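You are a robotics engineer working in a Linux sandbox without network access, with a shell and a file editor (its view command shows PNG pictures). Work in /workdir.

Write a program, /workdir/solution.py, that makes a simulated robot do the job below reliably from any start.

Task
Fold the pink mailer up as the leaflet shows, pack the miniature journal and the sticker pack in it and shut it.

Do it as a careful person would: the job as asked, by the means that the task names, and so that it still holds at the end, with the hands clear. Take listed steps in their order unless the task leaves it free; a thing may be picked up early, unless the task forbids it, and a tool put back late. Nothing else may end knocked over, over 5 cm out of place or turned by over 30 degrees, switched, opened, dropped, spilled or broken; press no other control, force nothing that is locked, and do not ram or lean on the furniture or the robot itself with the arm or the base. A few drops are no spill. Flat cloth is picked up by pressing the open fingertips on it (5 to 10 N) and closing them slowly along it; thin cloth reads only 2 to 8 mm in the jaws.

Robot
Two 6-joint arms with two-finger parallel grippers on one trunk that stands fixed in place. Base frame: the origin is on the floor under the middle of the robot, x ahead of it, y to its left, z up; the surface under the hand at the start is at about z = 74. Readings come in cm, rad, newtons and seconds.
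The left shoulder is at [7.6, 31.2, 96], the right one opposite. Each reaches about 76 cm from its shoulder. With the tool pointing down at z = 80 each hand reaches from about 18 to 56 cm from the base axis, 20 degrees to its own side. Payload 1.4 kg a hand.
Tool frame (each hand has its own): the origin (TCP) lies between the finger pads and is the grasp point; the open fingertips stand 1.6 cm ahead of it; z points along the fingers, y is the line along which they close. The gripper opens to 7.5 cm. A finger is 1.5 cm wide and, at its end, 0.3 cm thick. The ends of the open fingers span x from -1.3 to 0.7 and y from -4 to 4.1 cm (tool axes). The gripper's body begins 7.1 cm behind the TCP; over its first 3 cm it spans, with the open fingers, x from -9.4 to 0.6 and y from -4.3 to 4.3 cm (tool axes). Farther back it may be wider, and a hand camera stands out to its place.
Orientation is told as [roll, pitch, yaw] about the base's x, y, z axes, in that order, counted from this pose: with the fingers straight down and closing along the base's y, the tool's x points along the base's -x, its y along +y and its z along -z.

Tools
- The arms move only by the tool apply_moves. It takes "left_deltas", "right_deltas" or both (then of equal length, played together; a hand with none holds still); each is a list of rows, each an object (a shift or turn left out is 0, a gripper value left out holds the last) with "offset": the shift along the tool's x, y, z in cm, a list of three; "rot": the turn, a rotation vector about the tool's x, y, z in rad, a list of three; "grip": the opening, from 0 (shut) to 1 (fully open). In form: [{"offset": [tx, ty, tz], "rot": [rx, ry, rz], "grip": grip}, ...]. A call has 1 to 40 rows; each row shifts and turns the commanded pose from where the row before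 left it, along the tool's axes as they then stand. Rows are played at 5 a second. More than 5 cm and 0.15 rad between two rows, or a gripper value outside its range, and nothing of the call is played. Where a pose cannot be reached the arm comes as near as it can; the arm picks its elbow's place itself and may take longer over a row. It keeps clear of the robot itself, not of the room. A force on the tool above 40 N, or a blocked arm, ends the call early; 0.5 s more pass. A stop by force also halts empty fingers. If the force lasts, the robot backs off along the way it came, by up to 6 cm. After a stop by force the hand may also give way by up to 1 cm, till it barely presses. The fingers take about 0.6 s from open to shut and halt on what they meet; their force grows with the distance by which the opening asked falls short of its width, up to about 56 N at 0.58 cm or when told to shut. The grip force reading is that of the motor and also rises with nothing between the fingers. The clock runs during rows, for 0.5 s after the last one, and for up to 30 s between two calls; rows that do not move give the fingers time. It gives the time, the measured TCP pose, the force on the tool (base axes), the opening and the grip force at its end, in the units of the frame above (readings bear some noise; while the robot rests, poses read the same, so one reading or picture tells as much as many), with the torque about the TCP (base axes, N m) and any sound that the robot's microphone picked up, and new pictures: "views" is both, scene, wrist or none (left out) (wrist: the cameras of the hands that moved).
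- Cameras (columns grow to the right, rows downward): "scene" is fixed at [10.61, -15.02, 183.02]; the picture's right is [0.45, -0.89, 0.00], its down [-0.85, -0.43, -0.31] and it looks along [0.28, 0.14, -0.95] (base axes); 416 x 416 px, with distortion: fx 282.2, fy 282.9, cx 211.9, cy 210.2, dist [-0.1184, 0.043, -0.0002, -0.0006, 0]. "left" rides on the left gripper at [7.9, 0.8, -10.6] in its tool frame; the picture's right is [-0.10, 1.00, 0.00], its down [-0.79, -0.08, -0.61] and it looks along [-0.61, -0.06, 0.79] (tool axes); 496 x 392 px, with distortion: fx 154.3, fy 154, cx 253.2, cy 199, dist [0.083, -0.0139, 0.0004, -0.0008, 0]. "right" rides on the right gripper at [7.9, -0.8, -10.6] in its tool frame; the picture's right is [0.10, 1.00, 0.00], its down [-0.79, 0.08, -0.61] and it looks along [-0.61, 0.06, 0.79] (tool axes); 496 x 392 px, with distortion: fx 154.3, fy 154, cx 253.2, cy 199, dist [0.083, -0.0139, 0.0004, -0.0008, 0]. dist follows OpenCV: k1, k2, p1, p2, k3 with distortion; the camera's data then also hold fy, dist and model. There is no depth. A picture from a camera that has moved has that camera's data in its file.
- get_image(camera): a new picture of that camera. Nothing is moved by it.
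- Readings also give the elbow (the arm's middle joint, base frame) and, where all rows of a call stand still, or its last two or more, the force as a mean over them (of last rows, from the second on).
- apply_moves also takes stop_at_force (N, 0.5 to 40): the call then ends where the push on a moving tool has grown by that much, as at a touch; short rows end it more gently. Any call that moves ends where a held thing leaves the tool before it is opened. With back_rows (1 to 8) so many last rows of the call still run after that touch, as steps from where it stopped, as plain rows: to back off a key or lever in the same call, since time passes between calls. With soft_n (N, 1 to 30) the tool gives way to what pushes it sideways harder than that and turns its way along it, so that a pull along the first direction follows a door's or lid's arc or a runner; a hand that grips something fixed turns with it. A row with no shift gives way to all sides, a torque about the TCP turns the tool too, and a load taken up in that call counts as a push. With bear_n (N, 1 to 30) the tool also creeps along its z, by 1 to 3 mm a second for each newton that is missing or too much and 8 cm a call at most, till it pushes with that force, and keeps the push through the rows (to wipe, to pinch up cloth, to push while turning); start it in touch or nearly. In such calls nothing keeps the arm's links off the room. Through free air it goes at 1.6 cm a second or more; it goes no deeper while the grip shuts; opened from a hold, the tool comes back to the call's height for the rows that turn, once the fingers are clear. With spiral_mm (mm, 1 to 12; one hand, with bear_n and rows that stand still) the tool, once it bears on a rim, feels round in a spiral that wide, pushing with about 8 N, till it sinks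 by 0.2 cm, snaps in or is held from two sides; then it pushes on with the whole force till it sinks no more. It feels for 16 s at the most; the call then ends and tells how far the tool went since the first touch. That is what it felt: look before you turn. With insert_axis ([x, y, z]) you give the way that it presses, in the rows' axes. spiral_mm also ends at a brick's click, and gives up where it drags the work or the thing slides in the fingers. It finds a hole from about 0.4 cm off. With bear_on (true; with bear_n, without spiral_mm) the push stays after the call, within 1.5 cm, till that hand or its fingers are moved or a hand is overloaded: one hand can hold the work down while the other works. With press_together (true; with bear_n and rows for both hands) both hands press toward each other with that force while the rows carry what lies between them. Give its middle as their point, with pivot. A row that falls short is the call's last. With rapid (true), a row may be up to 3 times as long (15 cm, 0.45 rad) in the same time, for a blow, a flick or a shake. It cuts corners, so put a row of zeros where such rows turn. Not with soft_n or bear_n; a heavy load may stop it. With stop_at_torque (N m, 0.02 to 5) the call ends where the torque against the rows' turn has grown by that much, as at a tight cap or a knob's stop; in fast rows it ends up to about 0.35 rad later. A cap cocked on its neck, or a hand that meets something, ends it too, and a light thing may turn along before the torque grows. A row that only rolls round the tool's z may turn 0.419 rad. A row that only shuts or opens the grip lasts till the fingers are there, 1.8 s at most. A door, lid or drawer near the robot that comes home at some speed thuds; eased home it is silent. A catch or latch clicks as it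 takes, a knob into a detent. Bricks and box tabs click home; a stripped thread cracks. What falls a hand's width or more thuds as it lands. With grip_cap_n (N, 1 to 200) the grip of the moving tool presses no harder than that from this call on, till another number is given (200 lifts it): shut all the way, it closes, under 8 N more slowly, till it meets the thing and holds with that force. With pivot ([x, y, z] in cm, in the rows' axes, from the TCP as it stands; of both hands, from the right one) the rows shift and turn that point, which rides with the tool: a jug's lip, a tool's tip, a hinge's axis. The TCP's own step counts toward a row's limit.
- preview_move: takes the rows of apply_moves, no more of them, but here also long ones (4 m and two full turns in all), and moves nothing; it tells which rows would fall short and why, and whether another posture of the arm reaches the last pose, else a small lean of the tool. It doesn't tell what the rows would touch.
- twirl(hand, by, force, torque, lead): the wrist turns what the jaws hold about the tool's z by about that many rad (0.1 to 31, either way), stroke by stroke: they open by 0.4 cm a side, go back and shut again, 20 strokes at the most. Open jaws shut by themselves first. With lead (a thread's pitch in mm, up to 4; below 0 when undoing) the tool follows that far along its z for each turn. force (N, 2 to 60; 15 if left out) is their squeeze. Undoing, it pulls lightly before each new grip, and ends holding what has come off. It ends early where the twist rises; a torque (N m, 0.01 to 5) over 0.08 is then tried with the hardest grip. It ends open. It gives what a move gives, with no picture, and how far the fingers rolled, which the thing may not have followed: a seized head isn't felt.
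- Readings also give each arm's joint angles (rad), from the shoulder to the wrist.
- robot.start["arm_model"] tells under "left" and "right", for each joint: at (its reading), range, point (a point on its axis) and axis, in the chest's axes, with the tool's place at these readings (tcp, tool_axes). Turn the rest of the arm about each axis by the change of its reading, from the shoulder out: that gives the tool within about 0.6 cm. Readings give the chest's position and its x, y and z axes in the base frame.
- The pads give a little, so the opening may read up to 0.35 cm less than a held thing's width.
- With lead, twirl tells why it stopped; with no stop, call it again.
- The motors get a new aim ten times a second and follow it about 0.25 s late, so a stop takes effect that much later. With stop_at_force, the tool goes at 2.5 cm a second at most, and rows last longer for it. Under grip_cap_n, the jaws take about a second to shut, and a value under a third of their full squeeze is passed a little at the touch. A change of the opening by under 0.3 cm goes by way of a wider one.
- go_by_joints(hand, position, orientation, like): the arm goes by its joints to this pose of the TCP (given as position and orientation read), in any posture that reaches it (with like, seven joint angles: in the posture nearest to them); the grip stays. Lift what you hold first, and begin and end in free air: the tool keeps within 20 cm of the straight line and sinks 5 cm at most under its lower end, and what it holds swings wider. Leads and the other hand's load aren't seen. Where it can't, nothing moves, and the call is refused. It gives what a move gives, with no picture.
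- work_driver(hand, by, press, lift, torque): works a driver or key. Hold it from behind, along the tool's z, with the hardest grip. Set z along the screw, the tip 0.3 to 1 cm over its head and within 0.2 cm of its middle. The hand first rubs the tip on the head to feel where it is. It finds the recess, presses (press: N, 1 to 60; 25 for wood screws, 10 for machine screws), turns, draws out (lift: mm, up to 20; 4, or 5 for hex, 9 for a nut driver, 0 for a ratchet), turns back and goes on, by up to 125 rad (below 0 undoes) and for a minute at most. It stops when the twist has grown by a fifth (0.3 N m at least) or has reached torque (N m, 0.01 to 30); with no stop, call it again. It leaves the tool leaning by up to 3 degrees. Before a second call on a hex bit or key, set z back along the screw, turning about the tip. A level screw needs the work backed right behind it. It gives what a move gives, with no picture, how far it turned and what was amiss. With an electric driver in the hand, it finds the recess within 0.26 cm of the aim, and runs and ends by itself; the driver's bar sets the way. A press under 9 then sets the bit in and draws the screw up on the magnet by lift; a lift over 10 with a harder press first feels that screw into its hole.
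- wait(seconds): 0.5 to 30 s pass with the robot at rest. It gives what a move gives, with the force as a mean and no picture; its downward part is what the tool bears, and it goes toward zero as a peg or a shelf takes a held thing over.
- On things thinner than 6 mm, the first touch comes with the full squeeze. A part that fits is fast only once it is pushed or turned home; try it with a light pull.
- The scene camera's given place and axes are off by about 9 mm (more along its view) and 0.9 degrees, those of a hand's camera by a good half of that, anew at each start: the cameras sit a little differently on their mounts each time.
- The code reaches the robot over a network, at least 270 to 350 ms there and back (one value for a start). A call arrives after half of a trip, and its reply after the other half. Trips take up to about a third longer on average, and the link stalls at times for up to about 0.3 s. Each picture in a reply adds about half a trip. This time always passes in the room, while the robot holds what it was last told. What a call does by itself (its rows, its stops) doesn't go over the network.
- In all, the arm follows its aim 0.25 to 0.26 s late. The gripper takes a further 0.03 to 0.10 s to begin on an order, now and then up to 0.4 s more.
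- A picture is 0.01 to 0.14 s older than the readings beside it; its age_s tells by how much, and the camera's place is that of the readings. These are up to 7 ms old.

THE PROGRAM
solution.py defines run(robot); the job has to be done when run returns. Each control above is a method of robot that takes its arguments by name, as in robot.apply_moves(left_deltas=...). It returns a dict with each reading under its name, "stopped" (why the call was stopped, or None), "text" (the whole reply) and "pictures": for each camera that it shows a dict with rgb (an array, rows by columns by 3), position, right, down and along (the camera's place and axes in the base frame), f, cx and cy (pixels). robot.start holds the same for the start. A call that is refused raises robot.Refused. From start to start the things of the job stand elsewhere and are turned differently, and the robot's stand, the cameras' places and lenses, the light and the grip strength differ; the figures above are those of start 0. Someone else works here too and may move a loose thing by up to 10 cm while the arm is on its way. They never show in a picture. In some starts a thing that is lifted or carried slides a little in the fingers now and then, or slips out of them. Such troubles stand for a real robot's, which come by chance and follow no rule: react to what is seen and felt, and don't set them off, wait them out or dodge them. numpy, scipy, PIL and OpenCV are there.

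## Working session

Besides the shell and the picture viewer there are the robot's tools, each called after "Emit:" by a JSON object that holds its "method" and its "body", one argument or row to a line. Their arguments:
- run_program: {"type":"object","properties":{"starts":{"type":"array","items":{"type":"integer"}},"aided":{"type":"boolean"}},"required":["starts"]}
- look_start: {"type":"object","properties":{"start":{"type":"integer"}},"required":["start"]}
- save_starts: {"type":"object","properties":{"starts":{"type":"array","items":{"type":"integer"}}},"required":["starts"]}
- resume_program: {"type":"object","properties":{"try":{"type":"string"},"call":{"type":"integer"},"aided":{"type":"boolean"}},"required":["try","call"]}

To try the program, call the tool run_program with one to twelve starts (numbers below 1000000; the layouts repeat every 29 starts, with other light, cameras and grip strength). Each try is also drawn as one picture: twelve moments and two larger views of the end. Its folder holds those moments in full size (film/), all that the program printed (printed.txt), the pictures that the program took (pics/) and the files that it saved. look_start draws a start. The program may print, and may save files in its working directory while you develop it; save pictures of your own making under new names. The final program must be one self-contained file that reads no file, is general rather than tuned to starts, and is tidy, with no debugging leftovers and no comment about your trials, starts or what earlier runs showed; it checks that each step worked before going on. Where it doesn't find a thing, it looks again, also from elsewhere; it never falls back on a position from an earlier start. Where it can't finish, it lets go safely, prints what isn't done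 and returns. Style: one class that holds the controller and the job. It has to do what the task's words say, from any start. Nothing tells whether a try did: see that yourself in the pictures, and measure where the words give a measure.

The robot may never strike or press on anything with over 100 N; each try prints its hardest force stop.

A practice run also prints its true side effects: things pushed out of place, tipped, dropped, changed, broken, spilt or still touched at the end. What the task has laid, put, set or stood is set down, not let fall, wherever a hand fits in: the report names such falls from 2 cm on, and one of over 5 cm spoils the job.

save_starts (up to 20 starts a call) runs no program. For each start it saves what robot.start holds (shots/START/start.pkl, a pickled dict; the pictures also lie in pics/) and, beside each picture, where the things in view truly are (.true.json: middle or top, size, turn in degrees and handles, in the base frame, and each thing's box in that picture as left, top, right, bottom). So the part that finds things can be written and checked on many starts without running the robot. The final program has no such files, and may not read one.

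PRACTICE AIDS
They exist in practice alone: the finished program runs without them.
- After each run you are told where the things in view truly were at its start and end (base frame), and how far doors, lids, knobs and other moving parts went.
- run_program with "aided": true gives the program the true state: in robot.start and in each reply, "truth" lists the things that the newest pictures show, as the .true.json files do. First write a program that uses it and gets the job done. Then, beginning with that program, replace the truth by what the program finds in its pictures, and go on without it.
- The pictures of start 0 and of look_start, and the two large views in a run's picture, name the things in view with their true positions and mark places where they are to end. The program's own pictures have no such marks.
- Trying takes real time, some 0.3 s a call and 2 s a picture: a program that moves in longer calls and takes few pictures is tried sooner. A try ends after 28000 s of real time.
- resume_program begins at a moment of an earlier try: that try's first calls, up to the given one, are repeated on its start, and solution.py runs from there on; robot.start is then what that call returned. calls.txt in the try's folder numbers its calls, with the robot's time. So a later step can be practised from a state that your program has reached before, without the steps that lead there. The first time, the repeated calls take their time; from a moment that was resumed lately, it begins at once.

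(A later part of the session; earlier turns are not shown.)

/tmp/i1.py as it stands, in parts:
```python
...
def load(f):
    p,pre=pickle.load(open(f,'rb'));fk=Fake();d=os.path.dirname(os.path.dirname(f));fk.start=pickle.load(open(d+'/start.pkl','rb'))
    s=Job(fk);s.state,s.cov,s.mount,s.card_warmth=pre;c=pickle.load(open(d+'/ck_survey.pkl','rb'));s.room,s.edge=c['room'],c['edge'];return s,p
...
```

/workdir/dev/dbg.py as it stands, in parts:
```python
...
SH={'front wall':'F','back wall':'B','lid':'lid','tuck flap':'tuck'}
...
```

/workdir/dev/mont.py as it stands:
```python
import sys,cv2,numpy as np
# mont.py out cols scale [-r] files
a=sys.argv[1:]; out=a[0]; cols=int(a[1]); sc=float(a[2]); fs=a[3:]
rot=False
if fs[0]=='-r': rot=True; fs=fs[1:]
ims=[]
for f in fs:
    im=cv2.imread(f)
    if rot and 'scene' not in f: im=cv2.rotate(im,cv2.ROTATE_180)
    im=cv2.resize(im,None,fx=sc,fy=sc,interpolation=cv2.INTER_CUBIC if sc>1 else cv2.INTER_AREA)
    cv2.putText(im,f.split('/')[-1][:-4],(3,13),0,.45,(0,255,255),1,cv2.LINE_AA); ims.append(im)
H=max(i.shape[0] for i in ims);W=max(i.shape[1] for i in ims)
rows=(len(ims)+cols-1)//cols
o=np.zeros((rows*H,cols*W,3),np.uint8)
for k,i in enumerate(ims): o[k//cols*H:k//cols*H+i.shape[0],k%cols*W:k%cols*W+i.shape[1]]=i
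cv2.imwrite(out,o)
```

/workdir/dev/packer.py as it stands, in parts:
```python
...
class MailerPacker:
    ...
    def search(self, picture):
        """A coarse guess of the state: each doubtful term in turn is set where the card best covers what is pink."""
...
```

```bash
cd /workdir; grep -n "CK\|TROUB" runs/099_start103/log.txt | cut -c1-120;  grep -n "TROUB" runs/099_start105/log.txt; W=170 dev/R 099_start103 "CK front" "CK sideL"
```

```text
71:[43] CK survey t 80.9 real 73 M(52.5 5.6 0.1 137.0 0.0) J(45.4 37.7 0.9 140.0 0.0) P(39.7 -32.8 0.8 -20.0 0.0)
92:[63] CK asideJ t 117.4 real 101 M(52.5 5.6 0.1 137.0 0.0) J(43.7 43.8 0.9 90.0 0.0) P(39.7 -32.8 0.8 -20.0 0.0)
107:[77] CK asideP t 145.7 real 122 M(52.5 5.6 0.1 137.0 0.0) J(43.7 43.8 0.9 90.0 0.0) P(43.3 -41.8 0.8 -91.0 0.0)
200:[166] CK cal t 345.4 real 294 M(40.1 2.3 0.2 -94.0 0.0) J(43.7 43.8 0.9 90.0 0.0) P(43.3 -41.8 0.8 -91.0 0.0)
265:[230] CK start t 505.1 real 465 M(39.8 2.1 0.2 -93.0 0.0) J(43.7 43.8 0.9 90.0 0.0) F=24 B=32 Lt=20 Li=6 Lw=13
283:[247] CK front t 552.2 real 507 M(39.6 2.0 0.2 -93.0 0.0) J(43.7 43.8 0.9 90.0 0.0) F=83 B=31 Lt=20 Li=6 Lw=13
298:[261] CK back t 600.9 real 551 M(39.7 2.0 0.2 -93.0 0.0) J(43.7 43.8 0.9 90.0 0.0) B=82 Lt=20 Li=6 Lw=13
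351:[311] CK lockL t 729.4 real 721 M(39.6 -0.2 0.1 -90.0 0.0) J(43.7 43.8 0.9 90.0 0.0) F=91 B=84 Lfe=90 Lbe=91 Lo=90 L
362:[321] CK sideL t 750.3 real 743 M(39.6 -0.2 0.1 -90.0 0.0) J(43.7 43.8 0.9 90.0 0.0) F=91 B=84 Lfe=90 Lo=90 Lt=89 Li
406:[362] CK lockR t 863.9 real 895 M(40.3 -0.6 0.1 -90.0 0.0) J(43.7 43.8 0.9 90.0 0.0) F=89 B=84 Lfe=90 Lo=90 Lt=88 Li
419:[374] CK sideR t 890.6 real 920 M(39.9 -0.6 0.1 -90.0 0.0) J(43.7 43.8 0.9 90.0 0.0) F=89 B=85 Lfe=90 Lo=90 Lt=91 Li
356:[314] TROUBLE it found no way there; nothing moved ['finish_side:756', 'let_go:1212', 'anchor:1315', 'f:19', 'call:67', '_answer:53']
[247] CK front t 552.2
[248] fold_back:565 L(-19.1 0.0 11.9) R(16.0 -2.0 8.9)
[249] press:1189 R(13.5 -3.3 5.2)
[250] press:1190 R(13.7 -3.2 -0.0) e(0.2 -0.2 -0.4) f(0 0 -24)
[251] fold_back:568 L(-7.3 19.0 3.4) e(-1.3 0.6 -0.1) f(3 0 -1) | M(39.7 2.0 0.6 -93.0 2.0) B=28 Lw=23
[252] fold_back:571 L(-6.7 16.3 7.7) e(-0.7 0.3 -0.5) f(1 -2 1) | B=47 Lw=17
[253] fold_back:571 L(-6.0 9.5 13.2) e(0.0 -0.0 0.7) | M(39.7 2.0 0.2 -93.0 0.0) B=76 lid=7 Lw=13
[254] fold_back:571 L(-6.0 1.4 12.1) e(-0.0 -0.4 -0.1) | B=111
[255] fold_back:571 L(-5.8 -3.1 7.1) e(0.2 -0.1 0.5) f(0 -1 -4) | B=139 lid=14 Lbe=-4 Rbe=-5
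[256] dwell | Lbe=-10 Rbe=-10
[257] fold_back:573 L(-18.0 11.9 11.4) | B=82 lid=1 Lbe=-1 Rbe=-1
[260] track glance:1078 l 0.97 (38.6 2.1 0.2 -93.1) F=87~1 B=81~1 lid=2~2 Lo=4~1 Lt=15~2 Li=5~3 Lw=15~2
[261] track glance:1078 r 0.95 (38.6 2.0 0.2 -93.2) F=87~0 B=81~1 lid=3~1 Lo=4~1 Lt=15~2 Li=4~2 Lw=13~1
[261] CK back t 600.9
[262] hold_front:619 R(17.0 -6.2 12.0) w4.96/0.2 | F=83
[263] hold_front:620 R(5.1 -6.3 10.8) w4.96/0.0
[264] hold_front:621 R(5.1 -6.3 2.6) w4.96/0.1
[265] hold_front:622 R(5.0 -6.0 2.5) w0.22/53.6 | F=90
[266] hold_front:623 R(5.0 -6.0 2.5) w0.22/54.2 | B=80
[267] hold_front:629 R(5.0 -5.9 2.7) w0.22/53.8 | M(40.0 0.1 0.3 -90.0 1.0)
[268] hold_front:630 R(5.5 -6.6 2.2) e(0.5 -0.7 -0.4) f(0 0 -14) w0.22/54.3 | M(39.6 -0.1 0.2 -90.0 0.0)
[270] track glance:1078 l 0.96 (38.7 -0.1 0.2 -88.9) F=93~1 B=78~1 lid=2~1 Lo=4~1 Lt=15~2 Li=4~2 Lw=13~1
[271] fold_ear:646 L(-17.6 -0.2 6.8)
[272] fold_ear:648 L(-13.6 -8.4 2.4)
[273] fold_ear:651 L(-11.5 -2.4 2.7) | Lfe=70
[274] fold_ear:651 L(-6.7 -3.0 2.6) | Lfe=139
[275] dwell
[276] fold_ear:653 L(-17.5 0.2 5.0) | Lfe=81
[277] fold_ear:646 L(-17.5 0.1 7.2)
[278] fold_ear:648 L(-13.7 8.8 2.6)
[279] fold_ear:651 L(-11.3 1.9 2.9) e(0.1 -0.7 -0.2) | B=84 Lbe=72
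[280] fold_ear:651 L(-6.3 4.6 3.3) | B=67 Lbe=160
[281] dwell
[282] fold_ear:653 L(-17.3 -0.2 5.0) | Lbe=95
[284] track glance:1078 l 0.87 (38.4 -0.2 0.2 -88.9) F=94~1 B=65~1 lid=2~2 Lfe=85~15 Lbe=85~15 Lo=4~1 Lt=15~2 Li=5~2 Lw=15~3
[285] stand_back:676 L(-6.1 13.3 10.4)
[286] stand_back:677 L(-6.1 6.3 13.1) | B=90
[287] stand_back:678 L(-17.9 -0.1 13.0) | B=82
[288] roll_side:696 L(-23.4 -1.5 1.0)
[289] roll_side:697 L(-19.5 -1.5 1.3) | Lt=25
[290] roll_side:701 L(-17.6 -1.3 1.5) | Lo=6 Lt=32 Li=10
[291] roll_side:703 L(-16.4 -1.1 2.3) e(-0.6 0.4 0.0) f(6 2 -1) | Lo=16 Li=7
[292] roll_side:703 L(-14.6 -0.6 4.3) e(-0.7 0.9 0.4) f(7 1 -2) | M(39.6 -0.9 0.1 -91.0 0.0) B=79 Lo=37
[293] roll_side:703 L(-12.0 -0.6 6.2) e(0.2 0.9 1.4) f(3 0 -4) | Lo=66 Lt=28
[294] roll_side:703 L(-10.3 -0.7 6.5) e(0.2 0.8 1.2) f(1 -1 -3) | Lo=83 Lt=26
[295] roll_side:703 L(-10.9 -1.2 6.1) e(-0.1 0.3 -0.0) w1.18/0.1 | Lo=80
[296] roll_side:703 L(-8.9 -1.3 7.9) e(0.3 0.2 0.4) w5.25/0.7 | Lt=29
[297] roll_side:703 L(-8.2 -1.4 6.8) f(1 0 -2) w6.14/0.0 | Lt=50 Li=15
[298] roll_side:703 L(-7.7 -1.4 5.2) f(0 0 -3) w5.86/0.1 | Lt=69 Li=32
[299] roll_side:704 L(-7.6 -1.5 3.0) e(0.7 0.0 0.1) f(-1 0 -2) w3.94/0.5 | Li=74
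[300] seat_tabs:727 L(-7.6 3.3 2.2) e(0.9 -0.3 0.1) f(-1 2 -1) w3.55/0.8 | Lt=66 Li=86
[301] TEXT stopped in row 9 (left hand): the held thing left the tool; the commanded pose is now the measured one
[302] play:1278 L(-9.4 3.5 2.4) w1.34/1.3 R(5.2 -6.1 2.2) e(0.5 -0.7 -0.4) f(0 0 -15) w0.22/54.3 | M(39.6 -0.3 0.2 -90.0 0.0) B=82 Lt=63 Li=115
[302] seat_tabs:729 L(-9.4 3.5 2.4) w1.34/1.3
[303] seat_tabs:730 L(-9.4 3.5 2.3) w0.86/54.4 | Li=117
[304] seat_tabs:734 L(-9.6 2.8 1.5) e(-0.1 -0.5 -0.2) f(0 0 -13) w1.57/0.4 | Lt=68 Li=110
[305] seat_tabs:735 L(-9.3 2.9 1.6) e(0.2 -0.4 -0.1) f(-1 0 -12) w0.86/54.3
[306] seat_tabs:736 L(-9.5 2.8 1.4) e(-0.0 -0.5 -0.3) f(-1 0 -12) w0.93/6.5
[307] seat_tabs:737 L(-9.3 2.8 1.5) e(0.2 -0.5 -0.2) f(-1 0 -13) w1.63/0.0
[308] seat_tabs:734 L(-9.2 2.9 1.6) e(0.3 -0.4 -0.1) f(-1 1 -14) w1.57/0.5
[309] seat_tabs:735 L(-9.4 2.9 1.5) e(0.1 -0.4 -0.1) f(-1 0 -13) w0.90/53.2
[310] seat_tabs:736 L(-9.3 2.9 1.5) e(0.2 -0.4 -0.2) f(0 1 -14) w0.93/6.4 | Lt=72
[311] TEXT heard: click, click
[311] seat_tabs:737 L(-9.1 2.9 1.4) e(0.3 -0.4 -0.3) f(-1 1 -14) w1.66/0.4 | Lt=81 Li=98
[311] CK lockL t 729.4
[312] finish_side:751 L(-9.2 2.8 1.3) e(0.3 -0.5 -0.4) f(-1 1 -22) w1.66/0.1 | Lt=84
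[313] dwell | Lt=90 Li=90
[314] finish_side:753 L(-9.4 0.4 2.8) e(0.1 0.4 0.3) w1.66/0.0
[315] let_go:1211 L(-9.4 0.1 2.7) w5.06/0.1
[316] let_go:1212 L(-9.3 -3.7 9.0) w5.06/0.0
[317] let_go:1211 R(5.4 -6.3 1.4) e(0.7 -0.8 -1.2) f(1 0 6) w4.96/0.1
[318] let_go:1212 R(7.7 -5.5 9.0) w4.96/0.0
[320] track glance:1078 l 0.99 (38.7 -0.1 0.2 -89.5) F=93~1 B=85~1 lid=0~2 Lw=15~2
[321] track glance:1078 r 0.94 (38.5 -0.2 0.2 -90.4) F=94~0 B=84~1 lid=2~1 Lw=14~1
[321] CK sideL t 750.3
```

```bash
cd /workdir; cd runs/098_start103; grep -n get_image calls.txt | tail -24 | tr '\n' ';' | cut -c1-1200; cd /workdir; python3 dev/mont.py view/a.png 3 1 runs/098_start103/pics/{306_left,308_right,317_left,332_left,388_left,389_right}.png
```

```text
172:172 363.5 s get_image;179:179 380.3 s get_image;186:186 396.4 s get_image;193:193 412.4 s get_image;200:200 429.1 s get_image;207:207 445.7 s get_image;232:232 515.3 s get_image;233:233 516.6 s get_image;249:249 562.6 s get_image;250:250 563.4 s get_image;263:263 611.1 s get_image;264:264 612.0 s get_image;273:273 627.5 s get_image;287:287 681.7 s get_image;340:340 787.1 s get_image;341:341 788.2 s get_image;350:350 806.2 s get_image;352:352 808.9 s get_image;389:389 887.3 s get_image;390:390 888.3 s get_image;392:392 893.7 s get_image;393:393 895.0 s get_image;395:395 900.3 s get_image;396:396 901.4 s get_image;
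```

View /workdir/view/a.png

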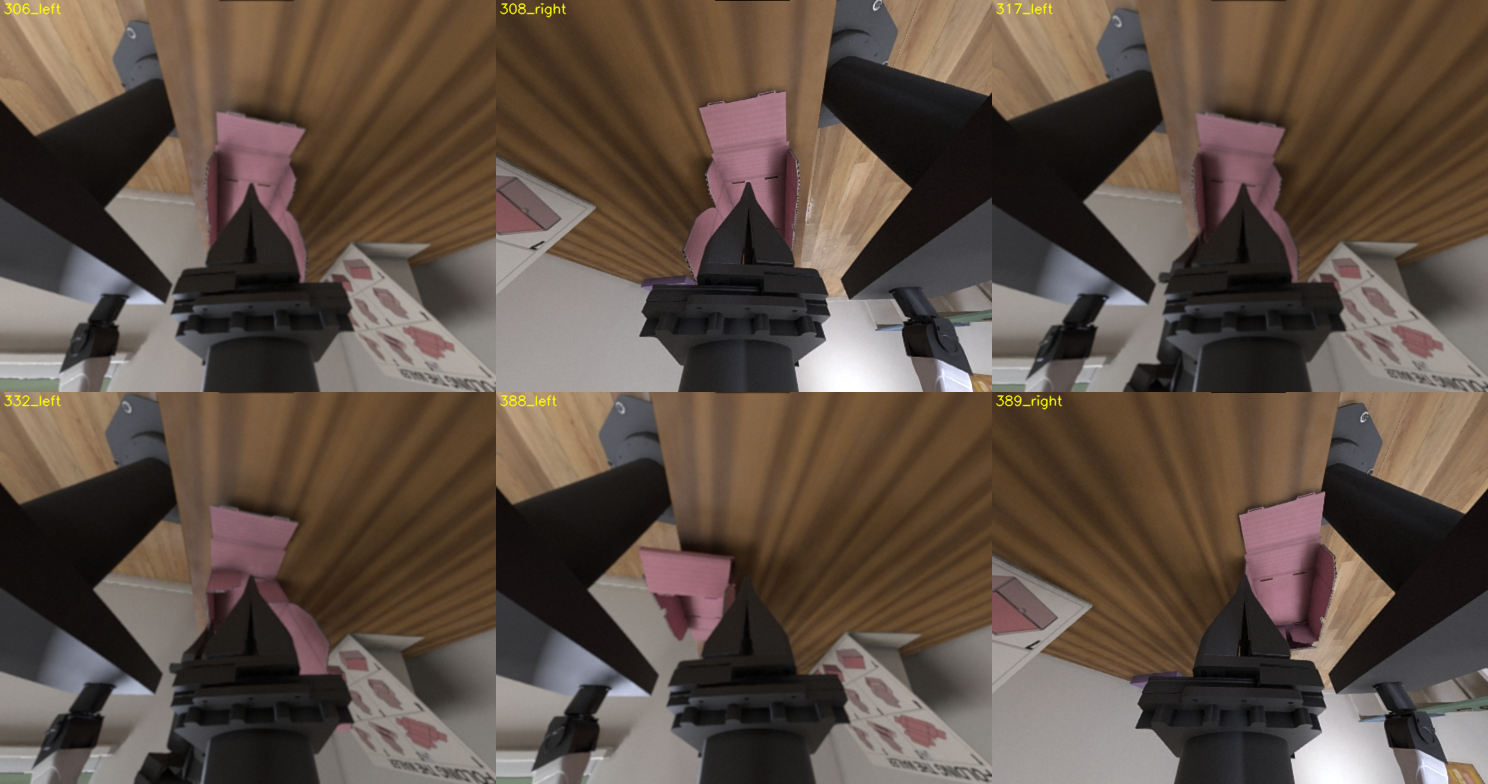

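```bash
cd /workdir; sed -n 286,340p runs/098_start103/calls.txt | cut -c1-60 | tr '\n' ';' | sed 's/ s apply_moves//g'; echo; W=170 dev/R 099_start105 "CK front" "CK back"; W=170 dev/R 099_start105 "CK lockR" "CK sideR"; sed -n 1163,1341p dev/packer.py
```

```text
286 681.4;287 681.7 s get_image;288 690.1;289 692.7;290 696.4;291 699.2;292 701.1;293 702.3;294 703.9;295 706.0;296 707.6;297 709.0;298 710.5;299 712.1;300 714.2;301 716.4;302 718.4;303 721.5;304 724.4;305 726.1;306 727.3;307 728.7;308 730.1;309 731.4;310 732.9;311 734.3;312 735.7;313 736.9;314 738.4;315 740.3;316 741.7;317 742.9;318 744.4;319 746.2;320 747.6;321 748.9;322 750.4;323 752.1;324 753.5;325 754.8;326 756.2;327 758.0;328 759.4;329 760.6;330 762.3;331 763.6;332 764.8;333 767.3;334 769.0;335 770.2;336 772.7;337 777.4;338 782.9;339 786.8;340 787.1 s get_image;
[191] CK front t 418.9
[192] fold_back:565 L(-19.0 -0.1 12.1) R(16.1 -2.1 8.8) | F=84
[193] press:1189 R(13.5 -3.1 5.3) | B=31
[194] press:1190 R(13.7 -3.6 0.0) e(0.2 -0.5 -0.4) f(0 1 -24)
[195] fold_back:568 L(-7.1 19.0 3.6) e(-1.1 0.6 -0.0) f(3 -1 -1) | M(39.8 1.9 0.6 -93.0 2.0) B=28 Lw=23
[196] fold_back:571 L(-6.5 16.2 8.0) e(-0.5 0.2 -0.3) | B=48 lid=3 Lw=17
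[197] fold_back:571 L(-6.0 9.5 13.2) e(0.0 -0.0 0.6) | M(39.9 1.9 0.3 -93.0 1.0) B=72 lid=7
[198] fold_back:571 L(-6.0 1.5 12.1) f(0 -2 -1) | B=110
[199] fold_back:571 L(-5.8 -3.1 7.0) e(0.2 -0.2 0.4) f(0 -1 -4) | lid=15 Lbe=-4 Rbe=-5
[200] dwell | lid=13 Lbe=-10 Rbe=-10
[201] fold_back:573 L(-17.9 11.9 11.6) | B=82 Lbe=-1 Rbe=-1
[204] track glance:1078 l 0.97 (38.7 1.9 0.3 -92.9) F=87~1 B=81~1 lid=1~2 Lo=3~1 Lt=15~2 Li=6~3 Lw=17~2
[205] track glance:1078 r 0.94 (38.6 1.8 0.3 -93.1) F=87~0 B=81~1 lid=3~1 Lo=3~1 Lt=15~2 Li=6~2 Lw=15~1
[205] CK back t 467.4
[305] CK lockR t 727.1
[306] finish_side:748 L(-9.7 -1.3 1.8) e(-0.2 -1.3 -0.7) f(-1 1 2) w1.56/0.1
[307] finish_side:749 L(-9.1 2.5 1.2) e(0.4 -0.8 -0.5) f(-1 3 -15) w1.56/0.1 | Lt=91 Li=90 Lw=14
[308] finish_side:751 L(-9.3 2.4 1.0) e(0.2 -0.9 -0.6) f(-1 2 -22) w1.56/0.0 R(9.4 2.4 1.0) e(-0.1 -0.8 -0.7) f(1 0 -19) w1.63/0.0
[309] dwell
[310] finish_side:753 L(-9.3 -0.1 2.4) w1.56/0.0 R(9.4 0.3 2.8) e(-0.1 0.4 0.3) w1.63/0.2
[311] let_go:1211 R(9.4 0.1 2.7) w5.03/0.0 | F=90
[312] let_go:1212 R(9.2 -3.5 9.1) w5.03/0.2
[313] let_go:1211 L(-9.4 -0.3 2.3) w4.96/0.1
[314] TEXT left hand out of reach, approached as far as the arm can: row 5 (row 5: the arm would meet the other arm; short by 0.6 cm and 0.0 rad)
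[314] let_go:1212 L(-9.5 -3.9 7.9) w4.96/0.1
[314] TROUBLE it found no way there; nothing moved ['finish_side:756', 'let_go:1212', 'anchor:1315', 'f:19', 'call:67', '_answer:53']
[314]  TRUE M(40.0 -0.5 0.1 -90.0 0.0) J(44.0 44.0 0.9 91.0 0.0) P(43.5 -41.7 0.8 90.0 0.0) Lt=90 Li=89 Lw=14 Rt=91 Ri=89
[315] back_off:314 L(-9.6 -4.2 8.4) e(-0.2 -0.2 0.5) f(1 2 -4) w4.96/0.1
[316] release:1185 L(-9.7 -4.3 8.4) e(-0.3 -0.3 0.5) f(1 2 -4) w6.97/0.1
[317] TEXT left hand out of reach, approached as far as the arm can: row 1 (row 1: the arm would meet the other arm; short by 2.1 cm and 0.017 rad)
[317] back_off:317 L(-9.8 -4.3 8.3) w6.97/0.1
[318] back_off:314 R(9.1 -3.6 9.3) e(-0.2 0.1 0.3) w5.03/0.0
[319] release:1185 R(9.2 -3.7 9.2) w7.04/0.0
[320] back_off:317 R(9.0 -7.6 16.0) w7.04/0.1 | F=90 B=85
[321] step_aside:324 L(-21.3 -0.9 12.0)
[322] step_aside:324 R(21.1 -0.8 12.0)
[324] track glance:1078 l 0.96 (38.9 -0.4 0.4 -89.8) F=93~1 B=85~1 lid=1~2 Lw=15~1 Rw=4~3
[325] track glance:1078 r 0.92 (38.8 -0.6 0.4 -90.5) F=93~1 B=84~1 lid=2~2 Lw=15~1 Rw=2~2
[325] CK sideR t 769.3
    # ---------------------------------------------------------------- moves

    def move(self, hand, *stops, step=1.0, **options):
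        """Leads one hand through stops, by so many cm a row."""
        self.move_both({hand: stops}, step, **options)

    def move_both(self, stops, step=1.0, **options):
        self.play(self.line_tracks(stops, step), **options)

    def swing(self, stops, **options):
        """Takes one or both hands through free air to a stop each."""
        self.play({hand: self.joint_track(hand, stop) for hand, stop in stops.items()}, **options)
        for hand in stops:
            self.learn_servo(hand)

    def grip(self, hand, opening, **options):
        self.play({hand: [(self.aim[hand], opening, self.force[hand])] * 2}, **options)

    def release(self, hand, opening):
        """Opens the jaws and lifts the cap on their force."""
        self.carrying = None
        self.heading[hand] *= 0
        self.grip(hand, opening, grip_cap_n=200)

    def press(self, hand, spot, tilt, force, above=1.5):
        """Holds the card down at a spot."""
        self.move(hand, self.stop(hand, [*spot, above], tilt, ground=True), step=2.5)
        self.move(hand, *self.pressing(hand, spot, tilt, force))

    def pressing(self, hand, spot, tilt, force):
        """Stops that set the shut fingertips on the card and build up a force."""
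        return [self.stop(hand, [*spot, z], tilt, 0, np.multiply(force, share), True)
                for z, share in ((0.3, 0), (CARD, 0), (CARD, 0.3), (CARD, 0.7), (CARD, 1))]

    def touch_down(self, hand, stop, above):
        """Lowers a hand towards a stop below the table's top, then aims at a height above where it has come to rest."""
        self.move(hand, stop, step=0.45)
        self.move(hand, stop._replace(place=np.r_[stop.place[:2], self.where(hand)[0][2] + above]))

    def rise(self, hand, height):
        """Takes the force off and lifts a hand straight up to a height over the table."""
        place, R = self.aimed(hand)
        top = np.r_[place[:2], self.state[BOX][2] + height]
        self.move(hand, Stop(place, R), Stop(place + 0.5 * Z, R), Stop(top, R), step=2.5)

    def let_go(self, hand, opening=5, height=9):
        """Opens the jaws and draws a hand back along its fingers, up to a height over the table."""
        place, R = self.aimed(hand)
        self.move(hand, Stop(place, R), Stop(place, R, opening), Stop(place, R))
        self.move(hand, Stop(place + R[:, 2] * (self.state[BOX][2] + height - place[2]) / R[2, 2], R), step=2.5)

    def dwell(self, seconds=6):
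        """Holds still while a crease sets."""
        self.now = self.robot.wait(seconds=seconds)

    def settle(self, hand, tolerance):
        """Takes out what the joints' friction has left of a move."""
        for _ in range(4):
            if np.linalg.norm(self.aimed(hand)[0] - self.where(hand)[0]) <= tolerance:
                return
            miss = self.joint_miss(hand)
            back = (miss * self.heading[hand] < 0.9 * np.abs(miss)) & (np.abs(miss) > 0.004)
            self.heading[hand] = np.where(back, np.sign(miss), self.heading[hand])
            self.trim[hand] = np.where(back, 0, np.clip(self.trim[hand] + miss, -0.025, 0.025))
            self.play({hand: [(self.aim[hand], self.opening[hand], self.force[hand])]})

    # ---------------------------------------------------------------- driving the soft arms

    def line_tracks(self, stops, step):
        """Rows that lead the fingertips of one or both hands, in step, in straight lines through their stops."""
        last = {hand: Stop(*self.aimed(hand), self.opening[hand], self.force[hand]) for hand in stops}
        tracks, legs = {hand: [] for hand in stops}, list(zip(*stops.values()))
        for leg in legs:
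            ways = {hand: (stop.place - last[hand].place, turn_of(last[hand].axes.T @ stop.axes))
                    for hand, stop in zip(stops, leg)}
            length = max(np.linalg.norm(shift) for shift, _ in ways.values())
            count = int(np.ceil(max(1, length / step, *(np.linalg.norm(twist) / 0.075 for _, twist in ways.values()))))
            shares = np.cumsum([1] * count + [0.5, 0.2] * int(leg is legs[-1] and length / count > 1.05))
            for (hand, (shift, twist)), stop in zip(ways.items(), leg):
                old, track = last[hand], tracks[hand]
                last[hand] = stop = stop._replace(opening=old.opening) if stop.opening is None else stop
                for u in shares / shares[-1]:
                    pose = old.place + shift * u, old.axes @ turn(twist * u)
                    q = self.posture(hand, pose, track[-1][0] if track else self.aim[hand])
                    track.append((q, (1 - u) * old.opening + u * stop.opening, (1 - u) * old.force + u * stop.force))
        return tracks

    def joint_track(self, hand, stop):
        """Rows that turn all joints evenly to a stop."""
        goal = self.inverse(hand, stop)
        if goal is None:
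            goal = self.posture(hand, stop, READY)
        start, opening = self.aim[hand], self.opening[hand] if stop.opening is None else stop.opening
        rates = [self.forward(hand, start + (goal - start) * u)[2] @ (goal - start) for u in np.linspace(0, 1, 5)]
        need = max(max(np.linalg.norm(rate[:3]) / 3.0, np.linalg.norm(rate[3:]) / 0.1) for rate in rates)
        shares = np.cumsum([0.4] + [1] * int(np.ceil(need)) + [0.5, 0.2, 0.05])
        return [(start + (goal - start) * share, opening, np.zeros(3)) for share in shares / shares[-1]]

    def play(self, tracks, resumes=RESUMES, **options):
        """Plays rows of (motor angles, opening, force) for one or both hands."""
        count, done = max(map(len, tracks.values())), 0
        while done < count or any(self.behind[hand] for hand in tracks):
            rows, first = {hand + "_deltas": [] for hand in tracks}, done
            for _ in range(40):
                if done < count or any(self.behind[hand] for hand in tracks):
                    for hand, track in tracks.items():
                        this, following = track[min(done, len(track) - 1)], track[min(done + 1, len(track) - 1)]
                        q = this[0] + JOINT_LAG * (following[0] - this[0])
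                        rows[hand + "_deltas"].append(self.row(hand, q, *this[1:]))
                    done += 1
            self.now = self.robot.apply_moves(**rows, **options)
            self.sounds += re.findall("click|thud", str(self.now.get("heard")))
            shortfall = "".join(f"{key}: {value}" for key, value in self.now.items() if "out of reach" in key)
            reason = self.now["stopped"] or shortfall
            if reason:
                return self.play(self.rows_left(tracks, first, reason, resumes), resumes=resumes - 1, **options)

    def rows_left(self, tracks, first, reason, resumes):
        """What remains to play after a stop that did no harm: card leaving open jaws, or a jolt of a hand at rest."""
        everything = {hand: [(self.aim[hand], self.opening[hand], self.force[hand])] for hand in HANDS} | tracks
        for hand in HANDS if self.now["stopped"] else tracks:
            self.aim[hand], self.behind[hand], self.force[hand] = self.joints(hand), False, np.zeros(3)
            self.sent[hand] = self.forward(hand, self.aim[hand])[:2]
        stop = re.search(r"stopped in row (\d+) \((\w+) hand", reason)
        if stop and resumes and stop[2] != self.carrying:
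            rests = {hand: track[min(first + int(stop[1]), len(track)) - 1:] for hand, track in everything.items()}
            if "left the tool" in reason and resumes < RESUMES:
                self.now = self.robot.apply_moves(**{stop[2] + "_deltas": [dict(grip=grip_of(rests[stop[2]][0][1]))]})
            if "left the tool" in reason or np.array_equal(everything[stop[2]][0][0], everything[stop[2]][-1][0]):
                return {hand: [(*rest[0][:2], rest[0][2] * share) for share in (0, 0.3, 0.7)] + rest
                        for hand, rest in rests.items()}
        for hand in set(HANDS) - set(tracks) if self.now["stopped"] else tracks:
            self.anchor(hand)
        raise Trouble(f"a move ended early ({reason})")

    def row(self, hand, q, opening, force):
        """The row that takes an arm's command on to a new aim, or as far that way as one row may go."""
        self.heading[hand] = np.clip(self.heading[hand] + (q - self.aim[hand]) / 0.005, -1, 1)
        self.trim[hand] *= np.exp(-np.abs(q - self.aim[hand]) / 0.05)
        self.aim[hand], self.opening[hand], self.force[hand] = q, opening, force
        (tip0, R0), (tip1, R1) = self.sent[hand], self.forward(hand, q + self.lead(hand))[:2]
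        offset, rot = R0.T @ (tip1 - R1 @ TIP - tip0) + TIP, turn_of(R0.T @ R1)
        excess = max(1, np.linalg.norm(offset) / 4.8, np.linalg.norm(rot) / 0.145)
        offset, rot = np.round(offset / excess, 2), np.round(rot / excess, 3)
        self.behind[hand] = excess > 1
        self.sent[hand] = tip0 + R0 @ (offset - TIP + turn(rot) @ TIP), R0 @ turn(rot)
        return dict(offset=offset.tolist(), rot=rot.tolist(), grip=grip_of(opening))

    def anchor(self, hand):
        """Tells the arm its pose anew, as rows only add to a command that a stop leaves unknown."""
        tip, R = self.sent[hand]
        orientation = Rotation.from_matrix(R @ np.diag([-1.0, 1, -1])).as_euler("xyz")
        self.now = self.robot.go_by_joints(hand=hand, position=(tip - R @ TIP).tolist(),
                                           orientation=orientation.tolist(),
                                           like=list(self.now[hand + "_joint angles"]))

    def lead(self, hand):
        """How far the motors must be told beyond their aim, against friction, weight and play."""
        load = self.gravity(hand, self.aim[hand])
        scale, bias = self.servo[hand].T
        drag = (JOINT_DRAG + JOINT_DRAG_PER_LOAD * np.abs(load)) * scale - self.state[ARM[hand]][12:18]
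        jacobian = self.forward(hand, self.aim[hand])[2]
        push = self.force[hand] @ jacobian[:3] / 100 / JOINT_STIFFNESS
        push /= max(1, np.linalg.norm(jacobian[:3] @ push) / 13, np.linalg.norm(jacobian[3:] @ push) / 0.38)
        return drag * self.heading[hand] + JOINT_BIAS_PER_LOAD * load + bias + self.trim[hand] + push

    def learn_servo(self, hand):
        """Refines each joint's friction and bias by what a move through free air has left."""
        drag = (JOINT_DRAG + JOINT_DRAG_PER_LOAD * np.abs(self.gravity(hand, self.aim[hand]))) * self.heading[hand]
        for j in np.flatnonzero(np.abs(self.heading[hand]) > 0.99):
            h, cov = np.array([drag[j], 1]), self.servo_cov[hand][j] + np.diag([0, 0.0004 ** 2])
            gain = cov @ h / (h @ cov @ h + JOINT_SCATTER[j] ** 2)
            self.servo[hand][j] += gain * np.clip(self.joint_miss(hand)[j] + self.trim[hand][j], -0.015, 0.015)
            self.servo_cov[hand][j] = cov - np.outer(gain, h @ cov)

    def joint_miss(self, hand):
        """How far each joint is from its aim."""
        return self.aim[hand] - self.state[ARM[hand]][12:18] * self.heading[hand] - self.joints(hand)
```

```bash
cd /workdir; cat > solution.py <<E
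import sys; sys.path.insert(0,'/workdir/dev')
import dbg,numpy as np
def run(robot):
    for c in ('left','right','scene'):
        r=robot.get_image(camera=c)
        T={t['name']:t for t in r['truth']}
        print(c,' '.join(f"{b}={T['pink mailer '+a]['now']:.0f}" for a,b in dbg.SH.items() if 'pink mailer '+a in T),{k:T['pink mailer'][k] for k in('centre','yaw','tilt')} if 'pink mailer' in T else '')
    r=robot.wait(seconds=.5)
    print({k:v for k,v in r.items() if 'position' in k or 'width' in k or 'contact' in k or 'orient' in k})
E
```

```text
(no output)
```

Emit:
{"method": "resume_program", "body": {
  "try": "098_start103",
  "call": 315,
  "aided": true
}}

```text
start 103: the program ran to its end; ended at 743 s after 4 calls; force stops 0; side effects: mailer front is still touched; mailer left roll is still touched; picture: runs/100_start103/film.png
truly, at the start (base frame, cm): pink mailer middle [52.5, 5.6, 74.1], turned 137.0 degrees; miniature journal middle [45.4, 37.7, 74.9], turned 140.0 degrees; pink mailer inside top [52.2, 5.3, 74.3], turned 137.0 degrees; sticker pack middle [39.7, -32.8, 74.8], turned -20.0 degrees; pink mailer tuck flap middle [34.7, -13.2, 74.1], turned to -0.0 degrees (shut 90.0, open 0.0); pink mailer right lid wing middle [32.4, 0.2, 74.1], turned to 0.0 degrees (shut 90.0, open 0.0); pink mailer lid middle [40.4, -7.2, 74.1], turned to -0.0 degrees (shut 90.0, open 0.0); pink mailer right back ear middle [37.7, 7.6, 74.1], turned to 0.0 degrees (shut 90.0, open 0.0); pink mailer back wall middle [46.4, -0.8, 74.1], turned to -0.0 degrees (shut 90.0, open 0.0); pink mailer left lid wing middle [48.3, -14.7, 74.1], turned to 0.0 degrees (shut 90.0, open 0.0); pink mailer right outer wall middle [43.1, 14.4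, 74.1], turned to -0.0 degrees (shut 90.0, open 0.0); pink mailer right wall top middle [40.8, 16.7, 74.1], turned to 0.0 degrees (shut 90.0, open 0.0); pink mailer left back ear middle [55.3, -9.0, 74.1], turned to 0.0 degrees (shut 90.0, open 0.0); pink mailer right inner wall middle [38.4, 18.9, 74.1], turned to 0.0 degrees (shut 90.0, open 0.0); pink mailer left outer wall middle [61.8, -3.2, 74.1], turned to -0.0 degrees (shut 90.0, open 0.0); pink mailer right front ear middle [49.6, 20.3, 74.1], turned to -0.0 degrees (shut 90.0, open 0.0)
truly, at the end (base frame, cm): pink mailer middle [39.6, -0.6, 74.1], turned -91.0 degrees; miniature journal middle [43.5, 43.6, 74.9], turned 90.0 degrees; pink mailer inside top [40.0, -0.6, 74.3], turned -91.0 degrees; sticker pack middle [43.1, -41.9, 74.8], turned -92.0 degrees; pink mailer left back ear middle [43.4, 8.9, 77.3], turned to 89.6 degrees (shut 90.0, open 0.0); pink mailer left inner wall middle [39.7, 8.5, 77.4], turned to 108.2 degrees (shut 90.0, open 0.0); pink mailer left outer wall middle [39.8, 9.2, 77.1], turned to 89.8 degrees (shut 90.0, open 0.0); pink mailer left wall top middle [39.8, 8.9, 80.2], turned to 70.0 degrees (shut 90.0, open 0.0); pink mailer front wall middle [33.8, -0.5, 77.1], turned to 91.0 degrees (shut 90.0, open 0.0); pink mailer left front ear middle [36.5, 8.9, 76.9], turned to 89.6 degrees (shut 90.0, open 0.0); pink mailer right front ear middle [33.6, -12.6, 77.0], turned to -0.4 degrees (shut 90.0, open 0.0); pink mailer left lid wing middle [46.5, 10.1, 85.9], turned to 13.7 degrees (shut 90.0, open 0.0); pink mailer back wall middle [45.9, -0.7, 77.1], turned to 83.0 degrees (shut 90.0, open 0.0); pink mailer right outer wall middle [39.5, -13.4, 74.2], turned to 0.5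 degrees (shut 90.0, open 0.0); pink mailer lid middle [46.9, -0.7, 85.7], turned to 0.6 degrees (shut 90.0, open 0.0); pink mailer right back ear middle [45.8, -12.8, 76.9], turned to -0.8 degrees (shut 90.0, open 0.0)
truly, parts that move: pink mailer tuck flap turns from 90 (shut) to 0 (open) degrees: -0 at the start, -0 to 0.1 on the way, 0 at the end; pink mailer right lid wing turns from 90 (shut) to 0 (open) degrees: 0 at the start, 0 to 0.3 on the way, 0.2 at the end; pink mailer lid turns from 90 (shut) to 0 (open) degrees: -0 at the start, -0 to 14.8 on the way, 0.6 at the end; pink mailer right back ear turns from 90 (shut) to 0 (open) degrees: 0 at the start, -9.7 to 0.3 on the way, -0.8 at the end; pink mailer back wall turns from 90 (shut) to 0 (open) degrees: -0 at the start, -0.6 to 111.2 on the way, 83 at the end; pink mailer left lid wing turns from 90 (shut) to 0 (open) degrees: 0 at the start, 0 to 28.8 on the way, 13.7 at the end; pink mailer right outer wall turns from 90 (shut) to 0 (open) degrees: -0 at the start, -0.1 to 4 on the way, 0.5 at the end; pink mailer right wall top turns from 90 (shut) to 0 (open) degrees: 0 at the start, 0 to 1.1 on the way, 0.9 at the end
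left F=91 B=83 lid=1 Lfe=90 Lbe=90 Lo=90 Lt=70 Li=108 Lw=14 Rfe=-0 Ro=0 Rt=1 {'centre': [39.6, -0.6, 74.1], 'yaw': -91.0, 'tilt': 0}
right F=91 B=83 lid=1 Lfe=90 Lbe=90 Lo=90 Lt=70 Li=108 Lw=14 Rfe=-0 Rbe=-1 Ro=0 Rw=0 {'centre': [39.6, -0.6, 74.1], 'yaw': -91.0, 'tilt': 0}
scene F=91 B=83 lid=1 Lfe=90 Lbe=90 Lo=90 Lt=70 Li=108 Lw=14 Rfe=-0 Rbe=-1 Ro=0 {'centre': [39.6, -0.6, 74.1], 'yaw': -91.0, 'tilt': 0}
{'left_position': [40.97, 7.88, 77.01], 'left_orientation': [-0.021, -0.918, 0.014], 'left_contact_force': [-1.8, -0.8, 22.7], 'left_width': 1.6, 'right_position': [33.11, -4.93, 77.91], 'right_orientation': [0.003, -0.429, 1.52], 'right_contact_force': [-0.5, -5.0, 17.7], 'right_width': 0.22, 'chest position': [-0.05, -0.02, 96.01]}
```

```bash
cd /workdir; python3 - <<'E'
import glob,re
from collections import Counter
C={'L':Counter(),'R':Counter()};W={'L':Counter(),'R':Counter()}
for f in sorted(glob.glob('runs/09[0-9]_*/log.txt')):
    L=open(f).read().split('\n')
    seq={'L':[],'R':[]}
    for i,l in enumerate(L):
        m=re.search(r'seat_tabs:(\d+) ([LR])',l)
        if m: seq[m[2]].append((int(m[1]),'click' in L[i-1] or 'click' in L[i-2] and 'seat_tabs' not in L[i-1]))
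    for h,s in seq.items():
        if len(s)>=7:
            n=(len(s)-3)//4;C[h][n]+=1
            k=[i for i,(a,c) in enumerate(s) if c]
            W[h][(k[0]-3)%4 if k else None]+=1
            if n>2: print(f,h,n)
print(C,W)
E
ls runs/100_start103/pics; python3 dev/mont.py view/a.png 2 1.6 runs/100_start103/pics/*{left,right}.png
```

```text
runs/094_start15/log.txt L 5
runs/094_start16/log.txt L 3
runs/094_start17/log.txt L 3
runs/095_start19/log.txt L 4
runs/095_start24/log.txt L 3
runs/095_start25/log.txt L 3
{'L': Counter({1: 24, 3: 4, 2: 3, 5: 1, 4: 1}), 'R': Counter({1: 33, 2: 1})} {'L': Counter({3: 30, 1: 2, 0: 1}), 'R': Counter({2: 23, 0: 9, 3: 2})}
364_left.json
364_left.png
365_right.json
365_right.png
366_scene.json
366_scene.png
```

```bash
cd /workdir; python3 - <<'E'
import pickle
C=pickle.load(open('runs/099_start103/calls.pkl','rb'))
for n in range(303,314):
    r=C[n-1][2];print(n,r['left_position'],r['left_orientation'],r['left_contact_force'],r['left_width'],r['right_position'],r['right_orientation'])
E
python3 dev/mont.py view/a.png 2 1.6 runs/100_start103/pics/*{left,right}.png; for r in 094_start15 095_start19; do grep -A1 "seat_tabs.* L" runs/$r/log.txt | cut -c1-130 | sed 's/ \. seat_tabs//'; done
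```

```text
303 [41.69, 8.48, 78.11] [-0.035, -0.937, 0.059] [2.5, -2.3, -0.6] 0.86 [33.11, -4.62, 77.9] [-0.003, -0.438, 1.531]
304 [40.95, 8.49, 77.18] [-0.028, -0.916, 0.04] [-0.7, -0.2, 21.6] 1.57 [33.13, -4.6, 77.89] [-0.002, -0.438, 1.531]
305 [41.0, 8.35, 77.25] [-0.036, -0.918, 0.04] [-2.3, 0.8, 22.1] 0.86 [33.13, -4.61, 77.9] [-0.002, -0.436, 1.529]
306 [40.95, 8.41, 77.17] [-0.032, -0.918, 0.038] [-1.6, -0.2, 20.2] 0.93 [33.13, -4.6, 77.9] [-0.002, -0.436, 1.529]
307 [40.96, 8.19, 77.16] [-0.029, -0.921, 0.028] [-1.3, -0.5, 21.6] 1.63 [33.13, -4.6, 77.89] [-0.002, -0.436, 1.529]
308 [41.06, 8.18, 77.2] [-0.025, -0.925, 0.026] [-3.2, 1.7, 24.5] 1.57 [33.13, -4.59, 77.9] [-0.002, -0.436, 1.529]
309 [41.06, 8.28, 77.24] [-0.021, -0.927, 0.026] [-4.0, 3.7, 25.6] 0.9 [33.14, -4.6, 77.89] [-0.002, -0.436, 1.529]
310 [41.07, 8.3, 77.22] [-0.024, -0.927, 0.034] [-5.4, 2.3, 23.7] 0.93 [33.14, -4.59, 77.9] [-0.004, -0.434, 1.529]
311 [41.06, 8.07, 77.09] [-0.017, -0.927, 0.024] [-1.1, 0.1, 22.5] 1.66 [33.14, -4.59, 77.9] [-0.002, -0.434, 1.529]
312 [40.86, 8.2, 76.88] [-0.012, -0.92, 0.017] [-0.4, -1.1, 22.4] 1.66 [33.13, -4.58, 77.9] [-0.002, -0.434, 1.529]
313 [40.88, 8.24, 76.82] [-0.01, -0.918, 0.016] [-1.3, -0.6, 21.3] 1.63 [33.13, -4.57, 77.9] [-0.002, -0.434, 1.529]
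[231]:661 L(-7.6 3.2 2.1) e(0.9 -0.4 0.0) f(-2 1 0) w3.62/0.5 | Lt=59 Li=92
[232] TEXT head pan, tilt: [0.031, 1.105]
[232]:662 L(-8.6 3.4 2.3) e(0.9 -0.1 -0.1) f(-2 -2 2) w1.02/4.6 | Li=119
[233] TEXT head pan, tilt: [0.031, 1.105]
[233]:663 L(-8.7 3.3 2.2) e(0.8 -0.2 -0.2) f(-2 -1 2) w0.83/46.3 | B=82
[234] TEXT head pan, tilt: [0.031, 1.105]
[234]:667 L(-8.7 2.7 1.6) e(0.8 -0.6 -0.1) f(-2 1 -12) w1.57/1.0 | Lt=63 Li=113
[235] TEXT head pan, tilt: [0.031, 1.105]
[235]:668 L(-8.7 2.7 1.5) e(0.8 -0.6 -0.2) f(-2 0 -12) w0.83/56.7 | Lt=66
[236] TEXT head pan, tilt: [0.031, 1.105]
[236]:669 L(-8.7 2.7 1.5) e(0.7 -0.6 -0.2) f(-2 1 -12) w0.90/7.1 | 
[237] TEXT head pan, tilt: [0.031, 1.105]
[237]:670 L(-8.6 2.7 1.4) e(0.9 -0.6 -0.3) f(-2 -0 -12) w1.63/12.6 | Lt=74 Li=97
[238] TEXT head pan, tilt: [0.031, 1.105]
[238]:667 L(-8.6 2.7 1.5) e(0.9 -0.6 -0.2) f(-2 -1 -11) w1.57/0.1 | Lt=70 Li=106
[239] TEXT head pan, tilt: [0.031, 1.105]
[239]:668 L(-8.7 2.7 1.5) e(0.8 -0.6 -0.2) f(-2 -0 -11) w0.83/57.0 | Li=110
[240] TEXT head pan, tilt: [0.031, 1.105]
[240]:669 L(-8.8 2.7 1.5) e(0.7 -0.6 -0.2) f(-2 -0 -12) w0.90/7.3 | 
[241] TEXT head pan, tilt: [0.031, 1.105]
[241]:670 L(-8.5 2.7 1.5) e(0.9 -0.6 -0.2) f(-2 -0 -12) w1.60/0.1 | 
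[242] TEXT head pan, tilt: [0.031, 1.105]
[242]:667 L(-8.6 2.5 1.3) e(0.9 -0.8 -0.4) f(-2 -0 -15) w1.57/0.6 | 
[243] TEXT head pan, tilt: [0.031, 1.105]
[243]:668 L(-8.9 2.5 1.3) e(0.5 -0.8 -0.4) f(-2 -1 -14) w0.86/56.7 | Lt=67 Li=113
[244] TEXT head pan, tilt: [0.031, 1.105]
[244]:669 L(-8.9 2.5 1.3) e(0.5 -0.8 -0.4) f(-2 -1 -14) w0.90/7.5 | Lt=71 Li=109
[245] TEXT head pan, tilt: [0.031, 1.105]
[245]:670 L(-8.7 2.5 1.3) e(0.8 -0.8 -0.4) f(-2 -1 -13) w1.60/0.1 | 
[246] TEXT head pan, tilt: [0.031, 1.105]
[246]:667 L(-8.6 2.5 1.3) e(0.9 -0.8 -0.4) f(-2 -1 -14) w1.60/0.5 | 
[247] TEXT head pan, tilt: [0.031, 1.105]
[247]:668 L(-8.8 2.5 1.3) e(0.7 -0.8 -0.4) f(-2 -1 -14) w0.86/56.9 | 
[248] TEXT head pan, tilt: [0.031, 1.105]
[248]:669 L(-8.8 2.5 1.3) e(0.7 -0.8 -0.4) f(-2 -1 -14) w0.90/7.2 | 
[249] TEXT head pan, tilt: [0.031, 1.105]
[249]:670 L(-8.6 2.5 1.3) e(0.8 -0.8 -0.4) f(-2 -0 -15) w1.63/0.0 | 
[250] TEXT head pan, tilt: [0.031, 1.105]
[250]:667 L(-8.6 2.5 1.3) e(0.9 -0.8 -0.4) f(-2 -0 -17) w1.60/0.1 | 
[251] TEXT head pan, tilt: [0.031, 1.105]
[251]:668 L(-8.8 2.6 1.4) e(0.7 -0.7 -0.3) f(-2 -0 -17) w0.83/57.4 | Lt=67 Li=113
[252] TEXT head pan, tilt: [0.031, 1.105]
[252]:669 L(-8.8 2.5 1.3) e(0.7 -0.8 -0.4) f(-2 -0 -18) w0.90/7.8 | Lt=72 Li=108
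[253] TEXT head pan, tilt: [0.031, 1.105]
--
[253]:670 L(-8.6 2.5 1.2) e(0.9 -0.8 -0.5) f(-2 -1 -17) w1.60/0.0 | Lt=81 Li=98
[253] CK lockL t 589.6 real 473 M(39.2 -0.7 0.1 -90.0 0.0) J(42.7 44.4 0.9 90.0 0.0) P(43.9 -41.4 0.8 89.0 0.0) F=91 B=84 Lfe=90 L
[243]:667 L(-7.8 3.2 2.1) e(0.7 -0.4 0.0) f(-1 3 -2) w3.63/0.7 | Lbe=89 Lt=77 Li=74
[244] TEXT stopped in row 9 (left hand): the held thing left the tool; the commanded pose is now the measured one
--
[245]:668 L(-9.4 3.3 2.2) w0.96/3.0 | 
[246]:669 L(-9.3 3.3 2.2) w0.86/56.7 | 
[247]:673 L(-9.5 2.8 1.5) e(0.0 -0.5 -0.2) f(-0 1 -14) w1.58/0.1 | Li=107
[248]:674 L(-9.3 2.8 1.5) e(0.1 -0.5 -0.2) f(-1 1 -13) w0.86/57.1 | Li=111
[249]:675 L(-9.4 2.8 1.5) e(0.1 -0.5 -0.2) f(-0 1 -13) w0.92/7.2 | Lt=72
[250]:676 L(-9.2 2.9 1.6) e(0.3 -0.4 -0.1) f(-0 2 -14) w1.65/0.1 | 
[251]:673 L(-9.2 2.9 1.6) e(0.3 -0.4 -0.1) f(-0 2 -15) w1.65/0.4 | 
[252]:674 L(-9.4 2.9 1.6) e(0.1 -0.4 -0.1) f(-0 2 -15) w0.86/57.0 | Lt=69
[253]:675 L(-9.4 2.9 1.6) e(0.1 -0.4 -0.1) f(-0 2 -15) w0.92/6.9 | 
[254]:676 L(-9.2 2.9 1.6) e(0.3 -0.4 -0.1) f(-0 2 -15) w1.65/0.0 | 
[255]:673 L(-9.3 2.6 1.3) e(0.2 -0.7 -0.4) f(-0 3 -18) w1.62/0.2 | 
[256]:674 L(-9.5 2.7 1.4) e(-0.0 -0.6 -0.3) f(-0 2 -17) w0.86/57.2 | 
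[257]:675 L(-9.5 2.7 1.3) e(-0.0 -0.6 -0.3) f(-0 2 -17) w0.92/6.9 | Lt=72
[258]:676 L(-9.3 2.7 1.4) e(0.2 -0.6 -0.3) f(-0 2 -17) w1.65/0.1 | Li=107
[259]:673 L(-9.3 2.7 1.3) e(0.2 -0.6 -0.4) f(-0 2 -18) w1.58/0.4 | 
[260]:674 L(-9.5 2.7 1.4) e(0.0 -0.6 -0.3) f(-0 1 -17) w0.86/57.5 | Li=111
[261]:675 L(-9.3 2.7 1.4) e(0.1 -0.6 -0.3) f(-0 3 -18) w0.92/7.3 | Li=108
[262] TEXT heard: click, click
[262]:676 L(-9.3 2.7 1.2) e(0.2 -0.6 -0.4) f(-0 2 -18) w1.65/0.1 | Lt=82 Li=98
[262] CK lockL t 600.4 real 549 M(39.2 -0.5 0.1 -92.0 0.0) J(43.1 43.4 0.9 90.0 0.0) P(41.6 -42.4 0.8 -92.0 0.0) F=90 B=84 Lfe=90 
```

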